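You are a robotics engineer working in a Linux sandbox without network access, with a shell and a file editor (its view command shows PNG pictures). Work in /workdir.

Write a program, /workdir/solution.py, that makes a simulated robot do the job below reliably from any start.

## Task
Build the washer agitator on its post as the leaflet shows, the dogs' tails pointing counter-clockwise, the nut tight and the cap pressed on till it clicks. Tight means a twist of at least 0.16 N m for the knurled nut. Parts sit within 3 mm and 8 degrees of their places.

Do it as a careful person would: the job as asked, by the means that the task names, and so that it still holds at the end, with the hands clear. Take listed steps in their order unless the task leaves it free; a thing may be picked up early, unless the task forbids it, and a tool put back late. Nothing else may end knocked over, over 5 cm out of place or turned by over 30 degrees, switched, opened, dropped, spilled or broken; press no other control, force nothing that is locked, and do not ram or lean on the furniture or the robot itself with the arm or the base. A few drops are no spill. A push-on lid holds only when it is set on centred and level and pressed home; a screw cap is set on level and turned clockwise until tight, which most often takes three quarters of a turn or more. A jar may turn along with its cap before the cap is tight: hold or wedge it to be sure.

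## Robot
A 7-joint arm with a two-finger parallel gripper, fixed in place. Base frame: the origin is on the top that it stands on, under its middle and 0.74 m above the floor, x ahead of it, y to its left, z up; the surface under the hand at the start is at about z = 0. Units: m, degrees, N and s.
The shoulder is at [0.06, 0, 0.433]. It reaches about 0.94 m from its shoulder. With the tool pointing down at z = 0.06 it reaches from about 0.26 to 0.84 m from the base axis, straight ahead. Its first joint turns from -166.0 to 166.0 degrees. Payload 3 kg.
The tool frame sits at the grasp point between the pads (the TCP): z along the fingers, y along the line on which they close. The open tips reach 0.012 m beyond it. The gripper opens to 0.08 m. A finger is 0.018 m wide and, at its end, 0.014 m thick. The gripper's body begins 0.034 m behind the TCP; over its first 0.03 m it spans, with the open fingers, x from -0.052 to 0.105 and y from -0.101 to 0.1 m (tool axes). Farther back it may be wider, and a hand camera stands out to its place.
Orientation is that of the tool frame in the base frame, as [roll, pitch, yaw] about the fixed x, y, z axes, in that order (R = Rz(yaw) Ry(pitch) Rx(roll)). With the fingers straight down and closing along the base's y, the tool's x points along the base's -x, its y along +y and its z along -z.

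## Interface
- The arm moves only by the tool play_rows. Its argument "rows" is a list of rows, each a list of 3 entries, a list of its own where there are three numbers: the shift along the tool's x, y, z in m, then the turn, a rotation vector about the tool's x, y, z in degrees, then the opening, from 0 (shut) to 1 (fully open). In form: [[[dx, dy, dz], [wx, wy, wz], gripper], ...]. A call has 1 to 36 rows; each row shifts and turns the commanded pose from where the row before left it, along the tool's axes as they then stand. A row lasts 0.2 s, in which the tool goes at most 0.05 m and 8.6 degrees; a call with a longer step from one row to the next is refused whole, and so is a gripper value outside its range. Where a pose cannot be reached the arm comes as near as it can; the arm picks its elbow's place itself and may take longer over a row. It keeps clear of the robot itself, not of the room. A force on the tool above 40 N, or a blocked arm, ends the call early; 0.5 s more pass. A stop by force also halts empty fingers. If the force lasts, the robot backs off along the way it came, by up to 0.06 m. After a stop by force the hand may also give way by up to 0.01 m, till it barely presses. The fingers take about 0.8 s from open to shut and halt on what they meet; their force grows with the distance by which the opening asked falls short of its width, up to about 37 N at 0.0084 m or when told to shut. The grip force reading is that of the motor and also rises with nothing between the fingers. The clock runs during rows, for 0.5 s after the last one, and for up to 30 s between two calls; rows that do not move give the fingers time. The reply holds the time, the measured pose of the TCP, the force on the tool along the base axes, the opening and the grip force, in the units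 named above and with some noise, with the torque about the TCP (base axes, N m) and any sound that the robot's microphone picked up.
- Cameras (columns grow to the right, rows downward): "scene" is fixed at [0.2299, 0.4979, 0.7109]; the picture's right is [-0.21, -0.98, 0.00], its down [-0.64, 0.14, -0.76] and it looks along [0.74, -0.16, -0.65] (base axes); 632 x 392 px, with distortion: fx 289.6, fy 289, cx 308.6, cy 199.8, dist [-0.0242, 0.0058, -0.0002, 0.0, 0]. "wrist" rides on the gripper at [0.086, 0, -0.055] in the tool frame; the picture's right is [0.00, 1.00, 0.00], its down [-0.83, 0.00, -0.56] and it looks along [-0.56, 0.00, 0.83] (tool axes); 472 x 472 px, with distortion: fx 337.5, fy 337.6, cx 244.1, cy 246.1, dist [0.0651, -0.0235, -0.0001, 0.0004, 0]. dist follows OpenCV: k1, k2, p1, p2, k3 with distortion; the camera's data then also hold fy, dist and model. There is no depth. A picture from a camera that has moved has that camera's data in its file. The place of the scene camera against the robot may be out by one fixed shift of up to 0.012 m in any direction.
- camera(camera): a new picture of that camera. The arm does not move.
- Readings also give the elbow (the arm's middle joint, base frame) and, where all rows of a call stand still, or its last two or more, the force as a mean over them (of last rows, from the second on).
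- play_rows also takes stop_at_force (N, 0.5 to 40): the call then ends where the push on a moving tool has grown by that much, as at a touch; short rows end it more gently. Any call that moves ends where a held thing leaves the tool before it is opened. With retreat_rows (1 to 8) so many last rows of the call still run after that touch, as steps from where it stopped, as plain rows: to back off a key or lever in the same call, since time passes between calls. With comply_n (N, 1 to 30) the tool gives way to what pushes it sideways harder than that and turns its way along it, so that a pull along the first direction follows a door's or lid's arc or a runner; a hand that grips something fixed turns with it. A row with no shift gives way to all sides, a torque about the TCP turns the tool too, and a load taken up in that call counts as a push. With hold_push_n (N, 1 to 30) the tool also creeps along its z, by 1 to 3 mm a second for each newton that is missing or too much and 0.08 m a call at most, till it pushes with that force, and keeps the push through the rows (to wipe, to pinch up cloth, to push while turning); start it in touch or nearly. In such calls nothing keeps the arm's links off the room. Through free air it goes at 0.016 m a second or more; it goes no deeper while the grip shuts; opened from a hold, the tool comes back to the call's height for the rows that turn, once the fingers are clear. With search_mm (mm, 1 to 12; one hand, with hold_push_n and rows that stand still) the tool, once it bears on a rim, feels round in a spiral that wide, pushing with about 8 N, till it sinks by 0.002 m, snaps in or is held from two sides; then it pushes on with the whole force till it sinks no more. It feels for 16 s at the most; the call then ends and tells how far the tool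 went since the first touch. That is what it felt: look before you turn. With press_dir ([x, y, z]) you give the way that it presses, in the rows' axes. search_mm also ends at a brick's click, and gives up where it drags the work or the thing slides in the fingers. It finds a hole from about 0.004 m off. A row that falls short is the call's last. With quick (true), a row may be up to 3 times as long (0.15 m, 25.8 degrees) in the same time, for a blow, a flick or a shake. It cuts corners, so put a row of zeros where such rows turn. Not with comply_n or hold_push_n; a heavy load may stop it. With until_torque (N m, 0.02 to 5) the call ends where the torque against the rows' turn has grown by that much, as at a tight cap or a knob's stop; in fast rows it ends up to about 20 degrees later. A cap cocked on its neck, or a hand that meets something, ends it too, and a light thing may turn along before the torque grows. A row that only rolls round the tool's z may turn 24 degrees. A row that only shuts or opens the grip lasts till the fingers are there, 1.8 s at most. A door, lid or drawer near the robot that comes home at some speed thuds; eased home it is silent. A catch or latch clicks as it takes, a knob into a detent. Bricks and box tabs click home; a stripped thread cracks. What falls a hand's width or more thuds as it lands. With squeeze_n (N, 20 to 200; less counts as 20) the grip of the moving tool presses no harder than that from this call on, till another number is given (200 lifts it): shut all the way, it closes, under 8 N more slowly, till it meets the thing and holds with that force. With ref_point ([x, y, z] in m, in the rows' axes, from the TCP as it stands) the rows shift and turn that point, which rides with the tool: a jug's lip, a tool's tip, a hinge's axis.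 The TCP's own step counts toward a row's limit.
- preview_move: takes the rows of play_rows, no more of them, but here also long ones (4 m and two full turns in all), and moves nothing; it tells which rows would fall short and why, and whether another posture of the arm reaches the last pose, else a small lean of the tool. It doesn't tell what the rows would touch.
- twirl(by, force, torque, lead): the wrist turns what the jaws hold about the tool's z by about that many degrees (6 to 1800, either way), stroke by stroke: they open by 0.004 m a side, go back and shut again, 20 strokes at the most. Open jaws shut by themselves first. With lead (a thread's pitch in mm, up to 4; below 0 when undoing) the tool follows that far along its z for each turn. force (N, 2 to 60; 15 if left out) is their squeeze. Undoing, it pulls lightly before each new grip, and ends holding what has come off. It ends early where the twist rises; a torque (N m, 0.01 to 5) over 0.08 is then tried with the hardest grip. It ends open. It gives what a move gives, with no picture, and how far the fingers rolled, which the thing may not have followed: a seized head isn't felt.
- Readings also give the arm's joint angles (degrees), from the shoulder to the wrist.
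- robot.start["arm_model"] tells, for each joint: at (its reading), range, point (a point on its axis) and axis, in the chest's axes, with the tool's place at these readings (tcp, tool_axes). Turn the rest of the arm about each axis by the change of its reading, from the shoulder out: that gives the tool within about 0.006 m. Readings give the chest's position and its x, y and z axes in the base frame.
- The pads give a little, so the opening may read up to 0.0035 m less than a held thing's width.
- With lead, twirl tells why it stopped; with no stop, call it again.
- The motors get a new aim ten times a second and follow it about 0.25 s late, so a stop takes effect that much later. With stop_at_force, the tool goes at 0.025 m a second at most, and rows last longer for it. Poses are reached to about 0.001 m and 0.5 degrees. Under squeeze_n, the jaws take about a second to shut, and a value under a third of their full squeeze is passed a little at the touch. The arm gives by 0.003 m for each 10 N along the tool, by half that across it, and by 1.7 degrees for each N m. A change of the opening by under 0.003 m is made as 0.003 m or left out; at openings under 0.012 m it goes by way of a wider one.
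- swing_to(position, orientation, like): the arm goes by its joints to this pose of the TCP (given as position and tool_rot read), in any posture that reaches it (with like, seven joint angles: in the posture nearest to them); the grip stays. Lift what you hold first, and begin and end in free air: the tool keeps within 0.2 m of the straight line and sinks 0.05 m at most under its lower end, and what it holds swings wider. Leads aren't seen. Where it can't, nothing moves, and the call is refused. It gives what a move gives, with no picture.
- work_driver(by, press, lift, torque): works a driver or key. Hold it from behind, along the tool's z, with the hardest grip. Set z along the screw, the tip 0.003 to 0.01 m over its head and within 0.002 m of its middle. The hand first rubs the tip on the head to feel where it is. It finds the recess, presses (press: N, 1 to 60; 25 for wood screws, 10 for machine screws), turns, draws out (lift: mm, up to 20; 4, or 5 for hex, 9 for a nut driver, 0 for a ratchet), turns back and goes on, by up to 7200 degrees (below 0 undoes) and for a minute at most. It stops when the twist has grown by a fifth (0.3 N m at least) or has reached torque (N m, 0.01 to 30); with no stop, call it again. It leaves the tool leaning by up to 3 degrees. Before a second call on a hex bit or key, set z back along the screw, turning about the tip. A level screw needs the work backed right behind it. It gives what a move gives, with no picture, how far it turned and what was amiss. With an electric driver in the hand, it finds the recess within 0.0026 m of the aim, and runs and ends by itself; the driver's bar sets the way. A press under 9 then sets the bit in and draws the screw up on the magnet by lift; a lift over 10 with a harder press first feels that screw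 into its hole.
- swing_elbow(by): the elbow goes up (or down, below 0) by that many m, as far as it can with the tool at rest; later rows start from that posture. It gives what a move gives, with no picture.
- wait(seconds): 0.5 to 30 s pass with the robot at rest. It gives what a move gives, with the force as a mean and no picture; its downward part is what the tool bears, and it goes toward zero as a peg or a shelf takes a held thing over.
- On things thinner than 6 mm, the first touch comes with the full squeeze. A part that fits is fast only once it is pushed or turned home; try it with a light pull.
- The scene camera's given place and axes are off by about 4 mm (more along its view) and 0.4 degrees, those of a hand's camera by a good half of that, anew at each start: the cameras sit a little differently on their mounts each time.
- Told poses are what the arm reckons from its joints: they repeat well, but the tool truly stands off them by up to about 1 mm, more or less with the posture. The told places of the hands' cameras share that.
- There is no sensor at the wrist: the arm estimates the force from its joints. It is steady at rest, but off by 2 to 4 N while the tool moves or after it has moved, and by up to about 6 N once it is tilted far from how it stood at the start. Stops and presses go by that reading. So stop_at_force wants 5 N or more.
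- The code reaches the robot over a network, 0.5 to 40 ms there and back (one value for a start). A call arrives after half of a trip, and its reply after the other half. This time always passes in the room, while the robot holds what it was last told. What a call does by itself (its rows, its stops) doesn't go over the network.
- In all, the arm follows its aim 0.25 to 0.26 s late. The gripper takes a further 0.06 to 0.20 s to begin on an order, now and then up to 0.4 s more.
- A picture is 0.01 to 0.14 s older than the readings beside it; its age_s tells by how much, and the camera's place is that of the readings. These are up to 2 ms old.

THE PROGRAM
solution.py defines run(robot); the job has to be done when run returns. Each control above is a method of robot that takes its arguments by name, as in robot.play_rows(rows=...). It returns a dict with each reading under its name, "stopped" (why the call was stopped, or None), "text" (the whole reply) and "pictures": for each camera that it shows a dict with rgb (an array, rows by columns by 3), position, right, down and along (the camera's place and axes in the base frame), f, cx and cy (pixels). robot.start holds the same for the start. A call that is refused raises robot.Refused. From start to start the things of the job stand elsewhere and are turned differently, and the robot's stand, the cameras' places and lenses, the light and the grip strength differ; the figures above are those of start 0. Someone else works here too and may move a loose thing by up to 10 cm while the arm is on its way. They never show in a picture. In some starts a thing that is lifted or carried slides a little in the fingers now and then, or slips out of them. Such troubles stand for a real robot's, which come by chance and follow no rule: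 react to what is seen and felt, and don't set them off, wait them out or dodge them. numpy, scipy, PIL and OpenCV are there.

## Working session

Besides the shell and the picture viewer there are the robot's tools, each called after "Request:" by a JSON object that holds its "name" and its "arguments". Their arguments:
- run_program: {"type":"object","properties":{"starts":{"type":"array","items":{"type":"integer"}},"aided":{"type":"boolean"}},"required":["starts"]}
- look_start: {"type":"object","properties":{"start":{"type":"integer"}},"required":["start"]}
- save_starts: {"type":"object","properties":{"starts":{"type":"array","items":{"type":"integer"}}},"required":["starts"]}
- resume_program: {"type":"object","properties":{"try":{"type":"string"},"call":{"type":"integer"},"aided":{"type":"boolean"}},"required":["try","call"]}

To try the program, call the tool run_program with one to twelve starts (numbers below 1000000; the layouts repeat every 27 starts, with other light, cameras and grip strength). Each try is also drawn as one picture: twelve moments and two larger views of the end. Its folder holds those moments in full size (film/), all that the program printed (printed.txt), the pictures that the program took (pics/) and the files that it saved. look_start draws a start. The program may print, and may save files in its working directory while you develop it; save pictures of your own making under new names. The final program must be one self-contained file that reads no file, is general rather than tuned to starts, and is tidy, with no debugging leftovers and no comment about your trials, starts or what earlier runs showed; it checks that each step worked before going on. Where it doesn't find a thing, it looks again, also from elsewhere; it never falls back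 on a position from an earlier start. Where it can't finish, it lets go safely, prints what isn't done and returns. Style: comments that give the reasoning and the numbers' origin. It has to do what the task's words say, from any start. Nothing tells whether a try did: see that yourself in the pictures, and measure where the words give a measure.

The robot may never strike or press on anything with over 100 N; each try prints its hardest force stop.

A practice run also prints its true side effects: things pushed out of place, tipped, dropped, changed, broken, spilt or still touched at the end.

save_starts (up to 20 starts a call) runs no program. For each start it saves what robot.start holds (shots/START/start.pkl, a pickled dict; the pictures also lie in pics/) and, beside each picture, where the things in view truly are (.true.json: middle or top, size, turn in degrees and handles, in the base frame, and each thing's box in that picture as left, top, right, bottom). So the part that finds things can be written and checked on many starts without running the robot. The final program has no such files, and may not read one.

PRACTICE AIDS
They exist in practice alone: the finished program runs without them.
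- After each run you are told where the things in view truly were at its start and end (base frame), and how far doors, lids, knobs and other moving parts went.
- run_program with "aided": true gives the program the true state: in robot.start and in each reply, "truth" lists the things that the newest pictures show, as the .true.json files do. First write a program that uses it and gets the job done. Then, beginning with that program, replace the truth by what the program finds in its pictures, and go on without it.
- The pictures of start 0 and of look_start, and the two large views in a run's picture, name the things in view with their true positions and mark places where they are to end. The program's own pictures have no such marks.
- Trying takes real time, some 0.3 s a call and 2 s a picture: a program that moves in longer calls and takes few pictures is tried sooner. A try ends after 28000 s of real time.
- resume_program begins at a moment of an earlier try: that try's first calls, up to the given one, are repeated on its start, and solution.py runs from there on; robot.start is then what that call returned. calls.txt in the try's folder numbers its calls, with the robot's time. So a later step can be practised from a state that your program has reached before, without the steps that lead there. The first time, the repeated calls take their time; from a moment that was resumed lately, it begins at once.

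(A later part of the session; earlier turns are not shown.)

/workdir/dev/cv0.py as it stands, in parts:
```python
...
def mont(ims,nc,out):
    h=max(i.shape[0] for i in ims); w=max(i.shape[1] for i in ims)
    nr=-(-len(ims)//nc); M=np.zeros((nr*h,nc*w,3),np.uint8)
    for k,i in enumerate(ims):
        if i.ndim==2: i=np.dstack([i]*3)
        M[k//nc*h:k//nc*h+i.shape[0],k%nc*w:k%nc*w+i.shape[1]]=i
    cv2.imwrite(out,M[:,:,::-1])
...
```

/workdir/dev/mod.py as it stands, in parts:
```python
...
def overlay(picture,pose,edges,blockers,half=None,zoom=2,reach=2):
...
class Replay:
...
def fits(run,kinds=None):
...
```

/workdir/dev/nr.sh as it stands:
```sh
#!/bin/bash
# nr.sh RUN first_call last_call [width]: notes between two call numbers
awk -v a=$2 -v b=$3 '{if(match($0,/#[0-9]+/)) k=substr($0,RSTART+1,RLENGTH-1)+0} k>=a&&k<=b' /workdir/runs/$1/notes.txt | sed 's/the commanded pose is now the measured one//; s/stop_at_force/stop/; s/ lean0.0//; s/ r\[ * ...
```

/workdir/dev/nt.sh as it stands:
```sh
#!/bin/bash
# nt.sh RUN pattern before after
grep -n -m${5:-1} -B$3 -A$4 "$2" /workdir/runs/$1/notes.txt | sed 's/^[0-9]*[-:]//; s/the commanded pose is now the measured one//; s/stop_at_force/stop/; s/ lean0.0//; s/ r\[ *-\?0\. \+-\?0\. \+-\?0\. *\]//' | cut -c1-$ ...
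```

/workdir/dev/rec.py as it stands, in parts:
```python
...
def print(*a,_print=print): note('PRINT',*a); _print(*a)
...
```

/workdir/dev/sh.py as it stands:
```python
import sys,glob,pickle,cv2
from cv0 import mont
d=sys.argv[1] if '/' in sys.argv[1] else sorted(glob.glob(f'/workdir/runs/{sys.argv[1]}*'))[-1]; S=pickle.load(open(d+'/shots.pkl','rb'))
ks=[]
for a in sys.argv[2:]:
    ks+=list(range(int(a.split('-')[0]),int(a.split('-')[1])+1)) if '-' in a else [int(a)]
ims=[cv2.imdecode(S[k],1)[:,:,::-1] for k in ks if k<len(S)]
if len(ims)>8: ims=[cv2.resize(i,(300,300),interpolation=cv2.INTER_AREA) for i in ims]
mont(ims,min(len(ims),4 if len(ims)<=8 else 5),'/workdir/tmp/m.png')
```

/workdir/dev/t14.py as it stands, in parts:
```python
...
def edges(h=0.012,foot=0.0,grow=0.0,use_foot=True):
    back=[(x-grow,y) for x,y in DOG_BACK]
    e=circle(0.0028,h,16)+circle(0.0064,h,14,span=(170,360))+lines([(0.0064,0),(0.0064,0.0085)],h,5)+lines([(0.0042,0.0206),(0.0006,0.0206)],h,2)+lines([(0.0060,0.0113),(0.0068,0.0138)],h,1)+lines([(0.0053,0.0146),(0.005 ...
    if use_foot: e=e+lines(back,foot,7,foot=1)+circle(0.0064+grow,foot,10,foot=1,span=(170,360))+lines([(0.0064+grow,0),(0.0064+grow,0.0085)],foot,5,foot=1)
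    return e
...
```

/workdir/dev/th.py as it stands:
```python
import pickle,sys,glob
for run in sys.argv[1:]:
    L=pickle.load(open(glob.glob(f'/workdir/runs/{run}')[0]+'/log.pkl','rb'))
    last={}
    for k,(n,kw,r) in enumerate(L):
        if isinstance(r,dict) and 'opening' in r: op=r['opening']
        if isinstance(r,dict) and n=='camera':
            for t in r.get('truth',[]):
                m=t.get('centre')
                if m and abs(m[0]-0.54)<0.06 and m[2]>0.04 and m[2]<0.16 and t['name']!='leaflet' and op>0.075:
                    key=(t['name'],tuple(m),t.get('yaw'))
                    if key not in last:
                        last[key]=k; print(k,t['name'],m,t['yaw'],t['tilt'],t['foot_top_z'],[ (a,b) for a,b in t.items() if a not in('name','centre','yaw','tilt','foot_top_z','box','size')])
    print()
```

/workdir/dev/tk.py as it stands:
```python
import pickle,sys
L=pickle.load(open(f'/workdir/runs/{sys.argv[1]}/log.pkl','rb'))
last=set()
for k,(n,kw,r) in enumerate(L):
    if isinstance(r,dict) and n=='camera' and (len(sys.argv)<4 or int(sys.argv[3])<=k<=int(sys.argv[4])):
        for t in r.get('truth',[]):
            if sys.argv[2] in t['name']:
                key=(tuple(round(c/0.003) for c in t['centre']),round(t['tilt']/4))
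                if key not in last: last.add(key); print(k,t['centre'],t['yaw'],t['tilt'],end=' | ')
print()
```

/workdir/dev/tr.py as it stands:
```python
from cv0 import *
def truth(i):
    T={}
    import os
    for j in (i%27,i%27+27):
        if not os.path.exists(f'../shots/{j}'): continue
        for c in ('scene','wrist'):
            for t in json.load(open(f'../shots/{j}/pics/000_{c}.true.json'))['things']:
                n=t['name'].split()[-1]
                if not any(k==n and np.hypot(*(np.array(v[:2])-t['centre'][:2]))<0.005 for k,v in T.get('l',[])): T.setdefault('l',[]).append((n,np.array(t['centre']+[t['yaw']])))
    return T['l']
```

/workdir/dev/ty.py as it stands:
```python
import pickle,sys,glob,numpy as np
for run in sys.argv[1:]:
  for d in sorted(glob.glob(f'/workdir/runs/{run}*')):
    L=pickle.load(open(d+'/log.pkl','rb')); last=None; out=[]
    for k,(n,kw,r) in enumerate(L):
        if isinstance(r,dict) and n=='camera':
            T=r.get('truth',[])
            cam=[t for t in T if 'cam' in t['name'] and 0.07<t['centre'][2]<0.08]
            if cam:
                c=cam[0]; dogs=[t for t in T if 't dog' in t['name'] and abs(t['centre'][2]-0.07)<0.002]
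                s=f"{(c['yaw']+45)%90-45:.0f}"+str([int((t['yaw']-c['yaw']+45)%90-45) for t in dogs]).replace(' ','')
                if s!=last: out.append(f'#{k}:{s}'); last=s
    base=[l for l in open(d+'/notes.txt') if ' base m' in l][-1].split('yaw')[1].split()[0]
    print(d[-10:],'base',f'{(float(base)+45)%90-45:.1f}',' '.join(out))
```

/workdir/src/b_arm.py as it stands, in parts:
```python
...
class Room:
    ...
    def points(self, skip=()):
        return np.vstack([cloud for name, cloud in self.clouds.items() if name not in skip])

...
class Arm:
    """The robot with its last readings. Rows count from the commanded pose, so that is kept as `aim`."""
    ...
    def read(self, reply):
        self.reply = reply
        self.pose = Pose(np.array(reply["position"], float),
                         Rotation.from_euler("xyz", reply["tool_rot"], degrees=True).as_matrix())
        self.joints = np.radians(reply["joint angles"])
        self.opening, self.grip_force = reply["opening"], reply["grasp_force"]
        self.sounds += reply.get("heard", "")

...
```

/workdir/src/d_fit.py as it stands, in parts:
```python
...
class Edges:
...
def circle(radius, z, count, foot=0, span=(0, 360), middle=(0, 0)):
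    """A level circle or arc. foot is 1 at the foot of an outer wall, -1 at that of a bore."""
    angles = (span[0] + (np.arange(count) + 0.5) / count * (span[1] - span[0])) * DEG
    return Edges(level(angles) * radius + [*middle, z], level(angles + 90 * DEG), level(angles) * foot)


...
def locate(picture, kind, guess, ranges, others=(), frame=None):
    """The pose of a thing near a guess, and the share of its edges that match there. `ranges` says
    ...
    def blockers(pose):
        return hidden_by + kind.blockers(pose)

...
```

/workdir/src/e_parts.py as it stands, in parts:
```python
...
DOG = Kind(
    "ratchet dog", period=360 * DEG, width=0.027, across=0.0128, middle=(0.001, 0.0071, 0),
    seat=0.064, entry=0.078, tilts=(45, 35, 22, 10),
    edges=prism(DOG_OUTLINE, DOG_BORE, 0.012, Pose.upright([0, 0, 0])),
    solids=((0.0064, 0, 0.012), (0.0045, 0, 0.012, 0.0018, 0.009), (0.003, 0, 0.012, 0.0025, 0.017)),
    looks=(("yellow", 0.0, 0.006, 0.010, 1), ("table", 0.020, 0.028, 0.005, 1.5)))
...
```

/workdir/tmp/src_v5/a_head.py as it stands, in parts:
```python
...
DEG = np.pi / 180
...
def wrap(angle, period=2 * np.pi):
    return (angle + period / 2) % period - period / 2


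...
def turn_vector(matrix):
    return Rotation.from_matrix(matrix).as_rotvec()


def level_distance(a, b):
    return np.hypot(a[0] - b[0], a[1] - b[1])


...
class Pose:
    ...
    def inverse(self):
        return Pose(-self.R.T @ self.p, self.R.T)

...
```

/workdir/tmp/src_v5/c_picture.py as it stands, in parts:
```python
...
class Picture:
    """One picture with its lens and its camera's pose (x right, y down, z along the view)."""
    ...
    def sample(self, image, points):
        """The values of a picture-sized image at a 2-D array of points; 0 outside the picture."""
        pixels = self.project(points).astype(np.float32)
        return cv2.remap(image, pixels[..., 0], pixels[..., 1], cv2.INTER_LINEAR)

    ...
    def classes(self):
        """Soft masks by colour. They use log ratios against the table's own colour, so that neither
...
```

```bash
cd /workdir && (cd dev; python3 ty.py 027; python3 th.py 027_start6 | cut -c1-600); dev/nt.sh 027_start6 "TROUBLE in set_on" 16 8 1 170 | grep -v "^ L.*auger m0.[0-4]"; grep -A14 "^true_up" runs/027_start4/notes.txt | grep -v "swing\|inspect\|install" | cut -c1-130 | head -40
```

```text
027_start1 base -0.2 #71:0[] #98:1[-2] #105:1[-3] #127:2[-3,-2] #133:2[-3,-3] #175:-1[-3,-1,-3] #227:-4[0,-4,1,-2] #234:0[-2,-4,0,-2]
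027_start4 base -0.3 #71:0[] #97:0[-1] #124:0[-1,-1] #155:-4[0,1,2] #163:-3[0,1,2] #205:-4[0,0,2,1] #211:-3[0,1,2,2] #235:-2[0,1,2,1]
027_start6 base 44.8 #71:-45[] #100:-45[-4] #108:-43[-5] #130:-44[-4,-1] #136:-45[-4,-1] #161:-44[-2,-4,-2] #213:44[-1,-2,-3,-2] #220:-42[-4,-2,-3,-2] #244:-42[-5,-2,-4,-2]
027_start8 base 44.8 #92:-45[] #119:-43[-1] #125:-45[-1] #147:-45[-1,-1] #175:-45[-2,-1,-1] #202:-45[-1,-2,-1,-1] #208:-45[-2,-2,-1,-1] #232:-45[-1,-2,-1,-1] #259:-45[-2,-2,-1,-1]

set_on 
  #263 play_ 4 {'stop': 8} t371.0 p[437.6 -325.7 237.8] F[-1.2, -0.1, 0.4] o53.9 g31.9  
 L111 #264  auger m0.59 p[437.0 -326.4 162.0] yaw-0.0 lean0.1 d[0.1 0.1 -0.2] r[ 0.  -0.1  0. ]
 L112 #264  auger m0.61 p[437.0 -326.4 162.0] yaw-0.0 lean0.1 d[0.1 0.1 8.8] r[ 0.  -0.1  0. ]
 L113 #264 base m0.00 p[437.0 -325.4 -0.1] yaw44.9 d[0.0 0.0 0.0]
  #265 play_ 3  t372.3 p[437.5 -325.7 237.8] F[-1.2, -0.1, 0.4] o53.9 g31.5  
  #266 play_ 21 {'stop': 8} t377.0 p[437.9 -325.7 147.7] F[-1.2, 0.4, 0.0] o53.9 g31.6  
 L114 #267  auger m0.60 p[437.5 -326.3 71.9] yaw-0.0 lean0.2 d[-0.1 -0.0 0.2] r[-0.   0.1 -0. ]
 L115 #267 base m0.31 p[437.7 -325.3 -0.1] yaw45.0 d[0.6 -0.4 0.0]
  #268 play_ 3  t378.2 p[437.9 -325.7 147.7] F[-1.2, 0.4, 0.0] o53.9 g31.6  
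  #269 play_ 7 {'stop': 6} t380.2 p[438.2 -325.8 126.9] F[-2.1, -0.1, 2.2] o53.9 g31.5  stopped in row 7: TOUCH
 L116 #270  auger m0.80 p[437.8 -326.8 51.3] yaw-0.0 lean0.4 d[-0.3 0.0 0.1] r[0.  0.3 0. ]
  #271 play_ 1  t381.2 p[438.2 -325.8 126.8] F[-1.9, -0.9, 1.3] o63.7 g0.0  
  #272 play_ 8  t383.3 p[466.5 -354.9 183.5] F[-2.3, 0.6, -0.7] o63.7 g0.1  
  #273 play_ 1  t384.4 p[466.5 -354.9 183.4] F[-2.3, 0.7, -0.8] o79.8 g0.0  
TROUBLE in set_on: the spiral auger has not stayed in its place
TROUBLE in install: the spiral auger has not stayed in its place
PRINT Fitting the spiral auger: the spiral auger has not stayed in its place.
install spiral auger  
empty_hand
  #275 play_ 8  t386.6 p[495.2 -383.6 241.0] F[-1.0, 1.1, -0.6] o79.8 g0.1  
  #276 play_ 1  t387.3 p[495.2 -383.6 241.0] F[-1.0, 1.1, -0.5] o79.8 g0.1  
  #277 play_ 1  t388.0 p[495.2 -383.6 241.0] F[-1.1, 1.0, -0.6] o79.8 g0.0  
resume_on_post spiral auger
true_up 
  #72 play_ 1  t98.6 p[540.5 32.9 93.8] F[0.0, 1.3, 1.1] o32.0 g0.1  
  #73 play_ 8  t100.7 p[565.3 75.4 143.9] F[-0.2, 0.1, 1.3] o32.0 g0.1  
  #74 play_ 1  t101.8 p[565.3 75.4 143.8] F[-0.2, 0.1, 1.3] o80.0 g0.0  
 L26 #75 et cam m0.85 p[538.6 30.9 59.4] yaw-90.1 lean0.0 d[0.2 -0.8 -0.5] r[ 0.  -0.  -0.1]
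 L27 #77 et dog m0.89 p[662.6 -40.7 -0.1] yaw21.4 lean0.0 d[-2.5 -4.3 0.0] r[  0.   -0.  -23.6] postures 0.89 0.67 0.69 0.79
 L28 #79 et dog m0.95 p[662.6 -40.5 -0.1] yaw20.5 lean0.0 d[-3.5 -1.9 -0.0] r[  0.   -0.  -24.5] postures 0.95 0.49 0.47 0.76
pick ratchet dog 
  grip cost 0.5 heading -159 tilt 35
  #80 play_ 1  t111.2 p[655.8 -33.5 77.5] F[1.2, 0.8, -0.1] o45.1 g0.0  
--
true_up 
  #98 play_ 1  t133.9 p[566.4 37.2 79.6] F[1.2, 2.0, 3.0] o35.8 g0.0  
  #99 play_ 8  t136.1 p[607.3 37.4 136.7] F[0.6, 1.4, 0.5] o35.8 g0.1  
  #100 play_ 1  t137.2 p[607.2 37.4 136.6] F[0.6, 1.4, 0.6] o79.4 g0.0  
 L38 #102 et cam m0.78 p[538.8 31.0 59.9] yaw-90.5 lean0.0 d[-0.4 -0.7 -0.0] r[ 0.  -0.  -0.3]
 L39 #102 et dog m0.46 p[538.7 3.2 63.9] yaw-89.7 lean0.0 d[-0.1 0.0 -0.0] r[-0.  -0.   0.5]
 L40 #102 et dog m0.74 p[566.3 30.8 63.9] yaw0.4 lean0.0 d[-0.5 -0.1 0.0] r[-0.  -0.   0.6]
 L41 #102 et dog m0.46 p[535.3 60.3 63.9] yaw84.4 lean0.0 d[1.2 3.5 0.0] r[-0.   0.  -5.4]
 L42 #102 et dog m0.40 p[509.5 27.9 63.9] yaw175.2 lean0.0 d[1.2 3.3 0.0] r[-0.   0.  -4.6]
 L43 #104 et dog m1.00 p[664.9 192.7 -0.1] yaw-165.4 lean0.0 d[-1.1 1.8 0.0] r[-0.   0.  14.6] postures 1.00 0.69 0.75 0.89
 L44 #104 et dog m1.00 p[739.5 238.7 -0.1] yaw69.5 lean0.0 d[2.7 -0.9 0.0] r[ 0.  -0.  24.5]
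--
true_up 
  #125 play_ 3  t176.8 p[531.2 63.3 80.0] F[0.7, -1.1, 1.6] o25.6 g26.1  
  #126 play_ 3  t177.9 p[531.2 63.3 80.0] F[0.7, -1.2, 1.5] o25.6 g25.8  
  #127 play_ 3  t179.0 p[532.1 63.4 79.9] F[-0.9, 0.5, 1.1] o25.6 g26.1  
  #128 play_ 1  t179.9 p[532.1 63.4 79.9] F[-0.6, 1.1, 0.8] o35.8 g0.0  
  #129 play_ 8  t182.1 p[532.0 90.6 145.1] F[-1.2, 0.0, -1.2] o35.8 g0.1  
  #130 play_ 1  t183.2 p[532.0 90.6 145.0] F[-1.1, 0.0, -1.2] o79.7 g0.1  
 L56 #132 et cam m0.82 p[538.7 31.2 59.9] yaw-90.3 lean0.0 d[-0.5 -0.8 -0.0] r[-0.  -0.  -0.1]
 L57 #132 et dog m0.39 p[538.6 4.2 63.9] yaw-95.2 lean0.0 d[-1.1 0.0 -0.0] r[ 0. -0. -5.]
 L58 #132 et dog m0.87 p[566.3 30.9 63.9] yaw0.1 lean0.0 d[-0.4 -0.2 0.0] r[ 0.  -0.   0.3]
 L59 #132 et dog m0.77 p[539.1 59.7 63.9] yaw91.0 lean0.0 d[0.5 -0.3 0.0] r[ 0.  -0.   1.2]
 L60 #132 et dog m0.38 p[509.5 27.8 63.9] yaw174.4 lean0.0 d[1.1 3.5 0.0] r[-0.   0.  -5.4]
--
true_up 
  #156 play_ 3  t219.9 p[546.4 -3.0 79.2] F[-0.5, -0.4, 1.8] o25.6 g26.0  
  #157 play_ 3  t221.0 p[546.5 -3.0 79.2] F[-0.4, -0.3, 1.7] o25.6 g25.4  
  #158 play_ 3  t222.1 p[545.3 -2.9 78.9] F[0.5, 0.2, 1.3] o25.6 g25.9  
```

```bash
cd /workdir && dev/nr.sh 027_start6 274 290 | grep " L" | awk '{print $1,$2,$4,$5,$6,$7,$9}' | head -8;  dev/nr.sh 027_start6 90 108 | grep -v "swing"; cd dev; python3 tk.py 027_start6 "auger" 260 300; python3 sh.py 027_start6 117 31-38 ; cat th.py
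```

```text
L117 #274 m0.49 p[436.9 -325.2 56.5] d[-0.0
L118 #281 m0.78 p[437.2 -326.8 49.9] d[-0.8
L119 #281 m0.88 p[437.1 -326.5 50.1] lean0.7
L120 #281 m0.72 p[436.4 -328.3 52.9] d[-2.4
L121 #281 m0.60 p[436.4 -328.1 52.1] lean3.1
L122 #281 m0.54 p[435.1 -329.5 55.9] d[-4.2
L123 #281 m0.48 p[435.2 -329.4 55.5] lean4.6
L124 #281 m0.39 p[434.5 -331.9 58.9] d[-6.4
set_on 
  #92 play_ 4 {'stop': 8} t125.2 p[419.5 -354.0 178.4] F[0.5, 0.6, 0.5] o25.5 g31.6  
 L30 #93 et dog m0.83 p[416.8 -346.5 162.5] yaw-135.2 lean0.8 d[-0.2 -0.0 -0.1] r[-0.   0.6 -0.1]
 L31 #93 et cam m0.91 p[437.8 -325.5 59.8] yaw-45.0 d[0.6 0.6 -0.1]
  #94 play_ 3  t126.3 p[420.2 -354.4 178.2] F[-0.5, 1.0, -0.2] o25.5 g31.4  
  #95 play_ 20 {'stop': 8} t130.8 p[420.0 -354.6 97.4] F[-0.2, 0.2, 1.0] o25.5 g31.4  
 L32 #96 et dog m0.75 p[417.7 -346.9 81.7] yaw-134.6 lean1.0 d[0.2 0.0 0.1] r[ 0.  -1.   0.6]
 L33 #96 et cam m0.82 p[438.0 -325.5 60.2] yaw-45.0 d[0.7 0.7 0.3] r[-0.   0.   0.1]
  #97 play_ 3  t132.1 p[420.2 -354.4 97.5] F[0.4, -0.2, 2.1] o25.5 g32.2  
  #98 play_ 5 {'stop': 6} t133.2 p[420.0 -354.1 91.0] F[-0.7, 1.6, -0.8] o25.5 g32.2  stopped in row 3: TOUCH
  #99 play_ 4 {'hold_push_n': 10, 'search_mm': 2.5} t140.8 p[419.7 -352.5 79.3] F[-3.4, -0.1, 0.7] o25.5 g31.7  the tool went since the first touch: [-0.0009, 0
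 L34 #100 et dog m0.36 p[417.7 -344.9 63.2] yaw-137.0 lean0.2 d[0.1 -0.0 -0.2] r[-0.  -0.4 -0.2]
 L35 #100 et dog m0.00 p[417.6 -345.0 54.4] yaw-136.8 lean0.4 d[0.0 0.0 0.0]
true_up 
  #101 play_ 3  t141.9 p[420.2 -352.8 79.4] F[-2.6, 0.2, 0.7] o25.5 g31.9  
  #102 play_ 3  t143.1 p[420.2 -352.8 79.4] F[-2.6, 0.2, 0.7] o25.5 g32.0  
  #103 play_ 3  t144.2 p[420.9 -353.6 79.2] F[-3.1, -0.7, 0.5] o25.5 g32.6  
  #104 play_ 1  t145.1 p[421.3 -353.3 79.2] F[-1.0, 1.1, 0.7] o35.3 g0.1  
  #105 play_ 8  t147.2 p[413.7 -359.9 148.3] F[-1.1, -0.1, -1.4] o35.3 g0.1  
  #106 play_ 1  t148.3 p[413.7 -360.0 148.2] F[-1.1, -0.1, -1.3] o80.1 g0.1  
 L36 #108 et cam m0.86 p[438.2 -325.1 59.9] yaw-43.5 d[0.6 1.1 -0.0] r[-0.  -0.   1.6]
 L37 #108 et dog m0.40 p[457.6 -343.9 63.9] yaw-52.0 d[-1.0 0.4 -0.0] r[-0.  -0.  -6.9]
 L38 #108 et dog m0.44 p[456.8 -305.5 63.9] yaw38.0 d[-1.0 0.7 -0.0] r[-0.  -0.  -6.9]
 L39 #108 et dog m0.41 p[418.7 -306.5 63.9] yaw128.6 d[-1.1 0.7 -0.0] r[-0.  -0.  -6.3]
 L40 #108 et dog m0.85 p[419.1 -345.2 63.9] yaw-135.3 d[-0.3 0.8 0.0] r[-0.  -0.  -0.2]
install ratchet dog  
inspect ratchet dog
264 [0.433, -0.329, 0.202] 37.0 0 | 267 [0.433, -0.329, 0.112] 37.0 0 | 270 [0.434, -0.329, 0.091] 37.0 0 | 
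import pickle,sys,glob
for run in sys.argv[1:]:
    L=pickle.load(open(glob.glob(f'/workdir/runs/{run}')[0]+'/log.pkl','rb'))
    last={}
    for k,(n,kw,r) in enumerate(L):
        if isinstance(r,dict) and 'opening' in r: op=r['opening']
        if isinstance(r,dict) and n=='camera':
            for t in r.get('truth',[]):
                m=t.get('centre')
                if m and abs(m[0]-0.54)<0.06 and m[2]>0.04 and m[2]<0.16 and t['name']!='leaflet' and op>0.075:
                    key=(t['name'],tuple(m),t.get('yaw'))
                    if key not in last:
                        last[key]=k; print(k,t['name'],m,t['yaw'],t['tilt'],t['foot_top_z'],[ (a,b) for a,b in t.items() if a not in('name','centre','yaw','tilt','foot_top_z','box','size')])
    print()
```

View /workdir/tmp/m.png

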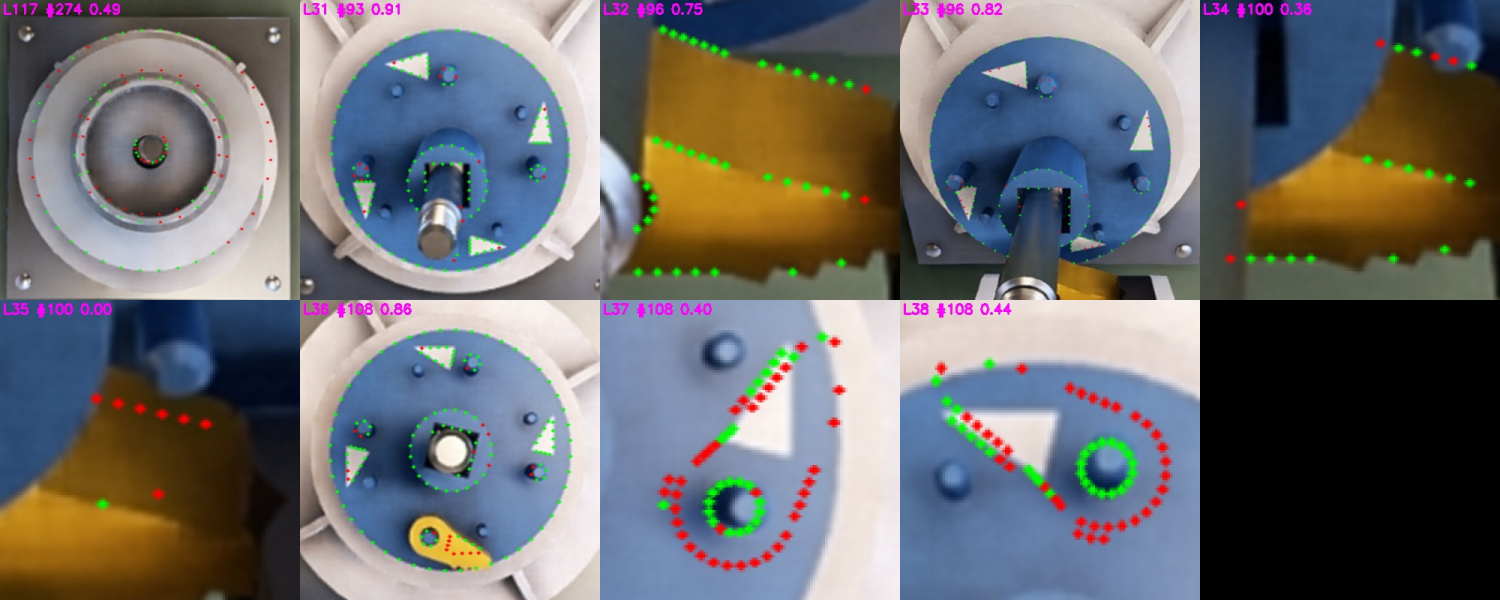

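```bash
cd /workdir/dev && cat > t27.py <<'E'
from mod import *
import sys
ims=[]
for run in sys.argv[1:]:
    for f in fits(run,['ratchet dog']):
        if abs(f['ranges'][5]-45*DEG)>1e-6: continue
        p=f['picture']; pose=f['pose']; c=pose(DOG.middle)
        T=[t for t in f['truth'] if 't dog' in t['name'] and level_distance(t['centre'],c)<0.008 and t['centre'][2]>0.06]
        pts=pose([[0,-0.0046,0.012],[0.0046,0,0.012],[-0.0046,0,0.012],[0.002,0.006,0.012],[0.002,0.01,0.012],[0.003,0.015,0.012]])
        y=p.sample(p.classes['yellow'],pts[None]).mean()
        if T:
            e=wrap(pose.yaw-T[0]['yaw']*DEG)/DEG
            print(f"{f['i']}:m{f['match']:.2f} y{y:.1f} e{e:.1f}",end=' | ')
            if abs(e)>2.2 and len(ims)<8: ims.append(cv2.resize(overlay(p,pose,DOG.edges,DOG.blockers(pose),half=40,zoom=5),(400,400)))
        elif y>0.1: print('EMPTY',f['match'],y)
    print()
if ims: mont(ims,4,'/workdir/tmp/m.png')
E
python3 t27.py 027_start1 027_start4 027_start6 027_start8
```

```text
42:m0.73 y0.3 e2.5 | 58:m0.75 y1.0 e1.7 | 59:m0.71 y0.9 e2.1 | 79:m0.97 y1.0 e1.7 | 80:m0.89 y1.0 e1.8 | 82:m0.77 y1.0 e2.2 | 100:m0.79 y1.0 e-3.0 | 101:m0.80 y1.0 e2.8 | 102:m0.80 y1.0 e3.1 | 103:m0.95 y1.0 e2.2 | 
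40:m0.74 y0.9 e1.4 | 58:m0.87 y1.0 e1.1 | 59:m0.77 y0.2 e2.0 | 75:m0.80 y1.0 e1.5 | 76:m0.96 y1.0 e0.8 | 77:m0.87 y1.0 e2.3 | 98:m0.87 y1.0 e1.8 | 99:m0.87 y1.0 e0.8 | 100:m0.80 y1.0 e2.5 | 101:m0.77 y1.0 e1.5 | 
40:m0.85 y1.0 e2.7 | 53:m0.77 y1.0 e0.9 | 56:m0.83 y1.0 e4.0 | 71:m0.86 y1.0 e1.4 | 72:m0.78 y1.0 e1.9 | 74:m0.84 y1.0 e2.0 | 92:m0.89 y1.0 e0.7 | 93:m0.87 y1.0 e2.1 | 94:m0.85 y1.0 e1.1 | 95:m0.85 y1.0 e1.3 | 
43:m0.83 y1.0 e0.9 | 59:m0.86 y1.0 e1.3 | 60:m0.89 y1.0 e1.3 | 76:m0.87 y1.0 e1.1 | 77:m0.94 y1.0 e0.5 | 78:m0.89 y1.0 e-2.7 | 90:m0.85 y1.0 e1.4 | 91:m0.89 y1.0 e0.8 | 92:m0.89 y1.0 e0.5 | 93:m0.89 y1.0 e1.8 | 
```

View /workdir/tmp/m.png

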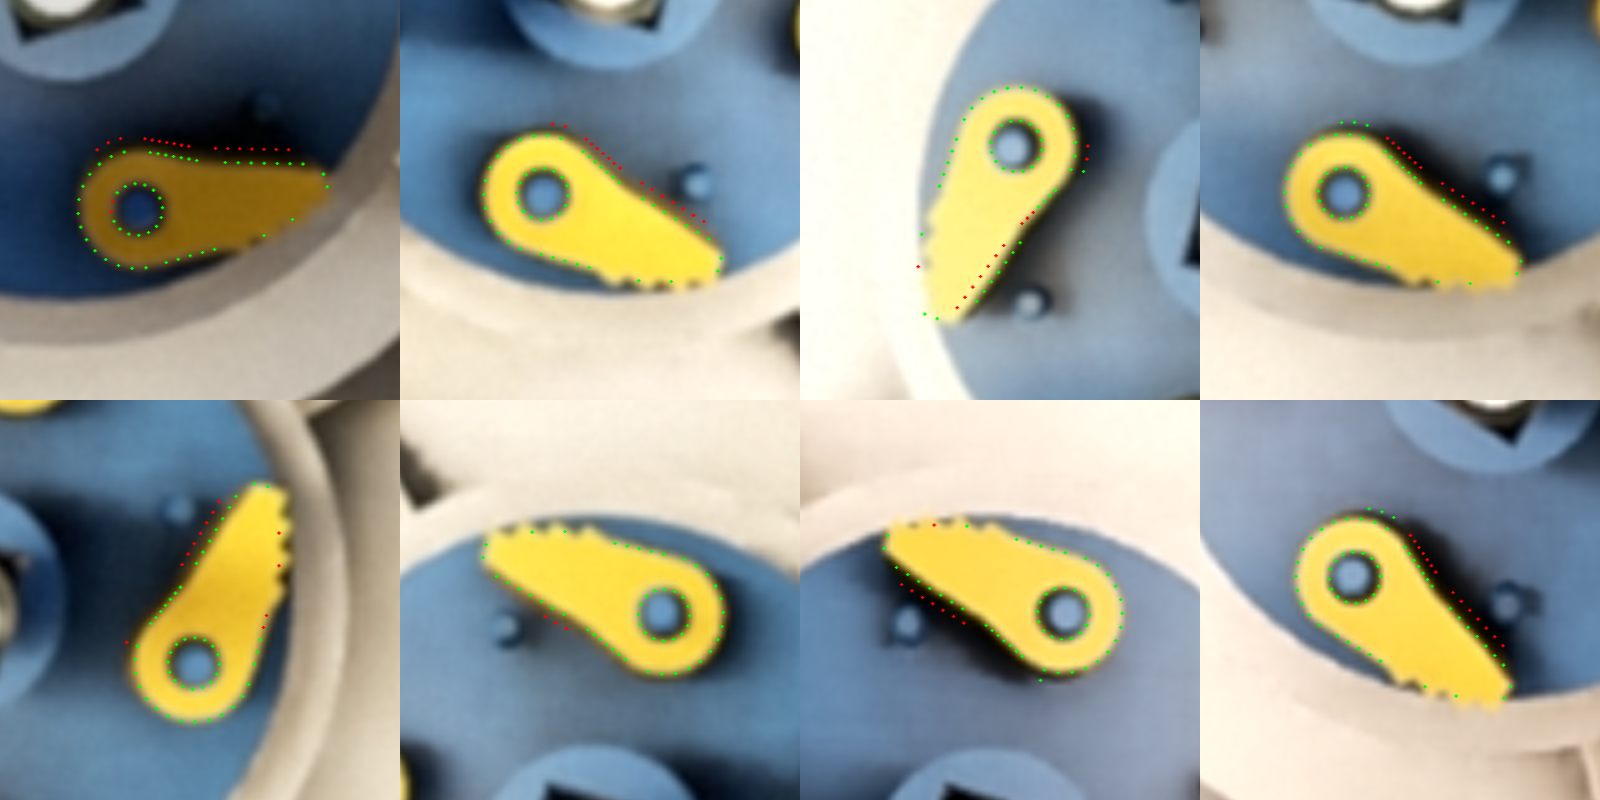

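```bash
cd /workdir && dev/nr.sh 027_start4 147 163 | grep -v "swing"; dev/nr.sh 027_start1 219 234 | grep -v "swing\|m0.[34]"; cd dev; cat > t28.py <<'E'
from mod import *
import sys
TOP=replace(DOG,edges=DOG.edges[DOG.edges.points[:,2]>0.006])
E=[];M=[];C=[]
for run in sys.argv[1:]:
    for f in fits(run,['ratchet dog']):
        if abs(f['ranges'][5]-45*DEG)>1e-6: continue
        p=f['picture']; pose,m=locate(p,TOP,f['guess'],f['ranges'],f['others']); c=pose(DOG.middle)
        T=[t for t in f['truth'] if 't dog' in t['name'] and level_distance(t['centre'],c)<0.008 and t['centre'][2]>0.06]
        r,g,b=p.sample(p.rgb,pose(circle(0.0046,0.012,8,span=(160,380)).points)[None])[0].mean(0)
        if T: E.append(wrap(pose.yaw-T[0]['yaw']*DEG)/DEG); M.append((m,r/b))
        else: C.append((m,r/b))
print(np.mean(E),np.std(E),np.min(E),np.max(E),np.min(M,0),np.max(C,0))
E
python3 t28.py 027_start1 027_start4 027_start6 027_start8
```

```text
  #147 play_ 4 {'stop': 8} t206.9 p[545.8 -1.2 177.2] F[1.1, 0.7, -0.2] o25.6 g26.0  
 L67 #148 et dog m0.83 p[538.3 3.5 161.0] yaw-90.4 lean0.8 d[0.2 -0.1 -0.1] r[-0.1 -0.5 -0.5]
 L68 #148 et cam m0.90 p[539.0 31.2 59.3] yaw-90.1 d[-0.5 -0.4 -0.5]
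  #149 play_ 3  t208.0 p[545.8 -1.0 177.2] F[0.9, 0.6, -0.2] o25.6 g25.9  
  #150 play_ 19 {'stop': 8} t212.4 p[545.2 -1.1 97.7] F[-0.8, 0.2, 2.4] o25.6 g25.6  
 L69 #151 et dog m0.32 p[537.9 3.9 81.7] yaw-90.5 lean1.3 d[0.3 -0.0 0.1] r[-0.  -1.1 -0.1]
 L70 #151 et dog m0.32 p[537.9 3.9 81.6] yaw-90.6 lean1.9 d[0.3 -0.0 9.0] r[-0.  -1.7 -0.2]
 L71 #151 et cam m0.79 p[539.2 31.2 59.8] yaw-91.7 d[-0.5 -0.2 -0.0] r[ 0.   0.  -1.5]
  #152 play_ 3  t213.6 p[544.3 -1.5 97.7] F[-0.1, -0.2, 1.2] o25.6 g25.8  
  #153 play_ 6 {'stop': 6} t214.8 p[544.4 -1.6 92.4] F[-0.8, -0.9, 3.0] o25.6 g26.1  stopped in row 3: TOUCH
  #154 play_ 4 {'hold_push_n': 10, 'search_mm': 2.5} t218.7 p[545.4 -2.9 78.9] F[-0.2, -0.2, 2.4] o25.6 g26.3  the tool went since the first touch: [0.0009, -0.
 L72 #155 et dog m0.00 p[538.1 2.1 62.9] yaw-91.3 lean0.5 d[0.0 0.0 0.0]
 L73 #155 et dog m0.00 p[538.1 2.1 53.9] yaw-91.3 lean0.5 d[0.0 0.0 0.0]
true_up 
  #156 play_ 3  t219.9 p[546.4 -3.0 79.2] F[-0.5, -0.4, 1.8] o25.6 g26.0  
  #157 play_ 3  t221.0 p[546.5 -3.0 79.2] F[-0.4, -0.3, 1.7] o25.6 g25.4  
  #158 play_ 3  t222.1 p[545.3 -2.9 78.9] F[0.5, 0.2, 1.3] o25.6 g25.9  
  #159 play_ 1  t223.0 p[545.3 -2.9 78.8] F[0.5, 0.7, 1.0] o35.5 g0.1  
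  #160 play_ 8  t225.2 p[545.1 -15.2 147.2] F[0.5, -0.6, -1.3] o35.5 g0.0  
  #161 play_ 1  t226.3 p[545.0 -15.3 147.6] F[1.4, -0.3, -0.7] o80.0 g0.0  
 L74 #163 et cam m0.72 p[539.7 30.8 59.9] yaw-91.0 d[-0.2 0.3 -0.0] r[-0.   0.  -0.9]
 L75 #163 et dog m0.80 p[537.8 2.9 63.9] yaw-89.5 d[-0.1 -1.8 0.0] r[ 0.  -0.   0.7]
 L76 #163 et dog m0.96 p[567.4 29.4 63.9] yaw-1.2 d[-0.3 -1.3 0.0] r[ 0.  0. -1.]
 L77 #163 et dog m0.87 p[541.0 59.2 63.9] yaw89.3 d[0.3 -1.1 0.0] r[ 0.   0.  -0.5]
 L78 #163 et dog m0.37 p[509.9 28.7 63.9] yaw179.8 d[1.9 2.2 0.0]
install ratchet dog  
inspect ratchet dog
  #219 play_ 4 {'stop': 8} t337.6 p[509.9 21.4 178.6] F[2.0, -0.8, 0.0] o25.5 g39.2  
 L93 #220 et dog m0.74 p[513.0 27.6 161.7] yaw179.4 lean0.7 d[-0.2 -0.0 -0.2] r[-0.   0.9 -0.2]
 L94 #220 et cam m0.87 p[539.8 29.7 60.1] yaw-1.8 d[-0.9 0.2 -0.2] r[-0.   0.  -1.7]
  #221 play_ 3  t338.7 p[508.9 22.5 178.4] F[1.2, -1.2, 0.1] o25.5 g39.0  
  #222 play_ 19 {'stop': 8} t343.0 p[508.4 22.5 98.8] F[1.3, -1.0, -0.4] o25.5 g39.4  
 L95 #223 et dog m1.00 p[512.2 28.6 82.1] yaw178.3 lean2.3 d[0.6 -0.1 0.2] r[-0.  -2.  -0.1]
 L96 #223 et cam m0.74 p[539.3 29.7 60.3] yaw-1.0 d[-1.5 0.1 -0.0] r[ 0.   0.  -0.8]
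  #224 play_ 3  t344.2 p[508.9 22.0 98.7] F[3.6, -1.2, -0.7] o25.5 g38.8  
  #225 play_ 5 {'stop': 6} t345.3 p[508.3 21.9 93.3] F[2.2, 0.5, -2.0] o25.5 g39.5  stopped in row 3: TOUCH
  #226 play_ 4 {'hold_push_n': 10, 'search_mm': 2.5} t356.1 p[507.9 25.2 80.1] F[0.9, -1.0, 0.3] o25.3 g38.8  the tool went since the first touch: [-0.0007, 0.0
 L97 #227 et dog m0.21 p[511.5 31.8 62.9] yaw178.1 lean0.5 d[-0.0 -0.0 -0.2] r[-0.   0.2 -0.1]
 L98 #227 et dog m0.00 p[511.5 31.8 54.1] yaw178.2 lean0.7 d[0.0 0.0 0.0]
true_up 
  #228 play_ 3  t357.3 p[507.8 23.2 80.0] F[1.1, -0.8, -1.8] o25.3 g39.2  
  #229 play_ 3  t358.4 p[508.7 22.1 80.0] F[-0.2, -0.6, -1.1] o25.3 g38.9  
  #230 play_ 1  t359.3 p[508.7 22.1 80.1] F[0.6, -0.9, -0.3] o35.4 g0.1  
  #231 play_ 8  t361.4 p[495.7 21.5 148.8] F[0.3, -0.4, -2.5] o35.4 g0.1  
  #232 play_ 1  t362.7 p[495.7 21.5 148.7] F[0.2, -0.3, -2.4] o79.6 g0.0  
 L99 #234 et cam m0.70 p[540.8 29.3 60.3] yaw1.0 d[-0.0 -0.3 -0.0] r[ 0.  -0.   1.2]
 L100 #234 et dog m0.79 p[568.7 28.8 64.3] yaw-5.0 d[-0.1 -0.4 0.0] r[-0.  -0.  -4.8]
 L101 #234 et dog m0.80 p[541.2 57.3 64.3] yaw88.8 d[0.1 -0.3 0.0] r[-0. -0. -1.]
 L102 #234 et dog m0.80 p[513.2 29.0 64.3] yaw-178.9 d[-0.5 0.3 0.0] r[-0.  -0.   1.3]
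 L103 #234 et dog m0.95 p[540.4 1.4 64.3] yaw-87.8 d[-0.1 -0.3 0.0] r[ 0.  -0.   2.4]
install dog keeper  
inspect dog keeper
1.782663455481077 0.7613871884764513 0.5032063878322829 4.017041704075837 [0.8302 2.0771] [0.6398 0.6497]
```

```bash
cd /workdir/dev && cat > t29.py <<'E'
from mod import *
L=pickle.load(open('/workdir/runs/027_start4/log.pkl','rb'))
for k in range(149,160):
    n,kw,r=L[k]
    if n=='play_rows':
        R=Rotation.from_euler('xyz',r['tool_rot'],degrees=True).as_matrix()
        rows=np.array([x[0]+x[1] for x in kw['rows']]).sum(0)
        print(k,np.round(R@rows[:3]*1000,2),np.round(R@rows[3:],2),r['position'],r['tool_rot'],r['joint angles'])
E
python3 t29.py
```

```text
149 [-0.39  0.52  0.1 ] [-0.49  0.09  0.53] [0.5458, -0.001, 0.1772] [-180.0, -10.3, 89.5] [0.1, 18.3, -0.6, 138.5, 25.1, 25.3, 67.0]
150 [  0.28   0.23 -79.72] [0. 0. 0.] [0.5452, -0.0011, 0.0977] [-180.0, -10.3, 89.5] [-3.1, 31.2, 3.8, 134.6, 30.9, 16.3, 60.7]
152 [-0.7  -0.12 -0.  ] [ 0.01  0.   -1.51] [0.5443, -0.0015, 0.0977] [180.0, -10.3, 88.5] [-3.1, 31.1, 3.8, 134.9, 31.5, 16.0, 61.2]
153 [  0.07   0.06 -20.16] [ 0. -0. -0.] [0.5444, -0.0016, 0.0924] [180.0, -10.3, 88.5] [-3.4, 32.0, 4.1, 134.5, 31.7, 15.5, 60.8]
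154 [0. 0. 0.] [0. 0. 0.] [0.5454, -0.0029, 0.0789] [-179.7, -10.5, 88.6] [-4.2, 34.4, 4.7, 133.1, 32.2, 14.9, 59.8]
156 [0.94 0.14 0.  ] [ 0.  -0.   1.1] [0.5464, -0.003, 0.0792] [-179.7, -10.5, 89.6] [-4.1, 34.5, 4.6, 132.9, 31.7, 15.2, 59.3]
157 [-0.5   0.01 -0.  ] [-0.   -0.    0.09] [0.5465, -0.003, 0.0792] [-179.7, -10.5, 89.6] [-4.1, 34.5, 4.6, 132.9, 31.7, 15.2, 59.3]
158 [-0.58  0.01 -0.  ] [-0.   -0.    0.09] [0.5453, -0.0029, 0.0789] [-179.7, -10.5, 89.6] [-4.2, 34.4, 4.6, 133.0, 31.8, 15.1, 59.2]
159 [0. 0. 0.] [0. 0. 0.] [0.5453, -0.0029, 0.0788] [-179.7, -10.5, 90.1] [-4.2, 34.4, 4.6, 133.0, 31.5, 15.3, 58.9]
```

```bash
cd /workdir/dev && cat > t30.py <<'E'
from mod import *
import sys
for run in ('027_start4','027_start1','027_start6','027_start8','026_start0'):
    r=Replay(run); a=Arm(r); L=r.log; out=[]
    for k,(n,kw,x) in enumerate(L):
        if n=='camera' and isinstance(L[k-1][2],dict) and 'position' in L[k-1][2]:
            a.read(L[k-1][2]); t=Picture(x['pictures']['wrist']).camera*a.told_mount.inverse(); d=a.pose.inverse()*t
            out.append([*(d.p*1000),*(turn_vector(d.R)/DEG)])
    out=np.array(out); print(run,np.median(out,0).round(2),np.percentile(np.abs(out-np.median(out,0)),[50,90],axis=0).round(2).tolist())
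s=r.start; print(s['arm_model']['tcp'],s['arm_model']['tool_axes'],s['position'],s['tool_rot'],s['chest position'],{k:v for k,v in s['pictures']['wrist'].items() if k!='rgb'})
print(L[3][2]['text'])
E
python3 t30.py
```

```text
027_start4 [-0.15  0.1   0.24  0.01  0.03 -0.02] [[0.37, 0.25, 0.17, 0.04, 0.04, 0.03], [0.73, 0.91, 0.4, 0.09, 0.1, 0.05]]
027_start1 [-0.07  0.41 -0.02 -0.01  0.05 -0.  ] [[0.37, 0.35, 0.18, 0.06, 0.05, 0.03], [0.76, 1.03, 0.44, 0.13, 0.16, 0.07]]
027_start6 [-0.69 -0.18 -0.29 -0.05 -0.09  0.04] [[0.3, 0.34, 0.19, 0.04, 0.06, 0.03], [0.91, 0.92, 0.55, 0.13, 0.14, 0.07]]
027_start8 [-0.55  0.41 -0.41 -0.08 -0.07 -0.04] [[0.29, 0.26, 0.19, 0.04, 0.05, 0.03], [0.57, 0.88, 0.5, 0.09, 0.11, 0.07]]
026_start0 [ 0.14  0.08 -0.04  0.08 -0.01  0.01] [[0.26, 0.24, 0.14, 0.05, 0.05, 0.03], [0.59, 0.85, 0.32, 0.13, 0.14, 0.07]]
[0.4838, 0.0376, -0.0028] [[-1.0, -0.0001, -0.0001], [-0.0001, 1.0, 0.0002], [0.0001, 0.0002, -1.0]] [0.484, 0.0377, 0.43] [180.0, 0.0, 180.0] [0.0001, 0.0, 0.4329] {'position': array([0.3983, 0.037 , 0.4848]), 'right': array([-0.0015,  1.    ,  0.0018]), 'down': array([0.8266, 0.0001, 0.5629]), 'along': array([ 0.5629,  0.0023, -0.8266]), 'f': 337.5, 'cx': 244.1, 'cy': 246.1, 'fy': 337.6, 'dist': array([ 0.0651, -0.0235, -0.0001,  0.0004,  0.    ]), 'model': 'radial', 'age_s': 0.032}
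taken
```

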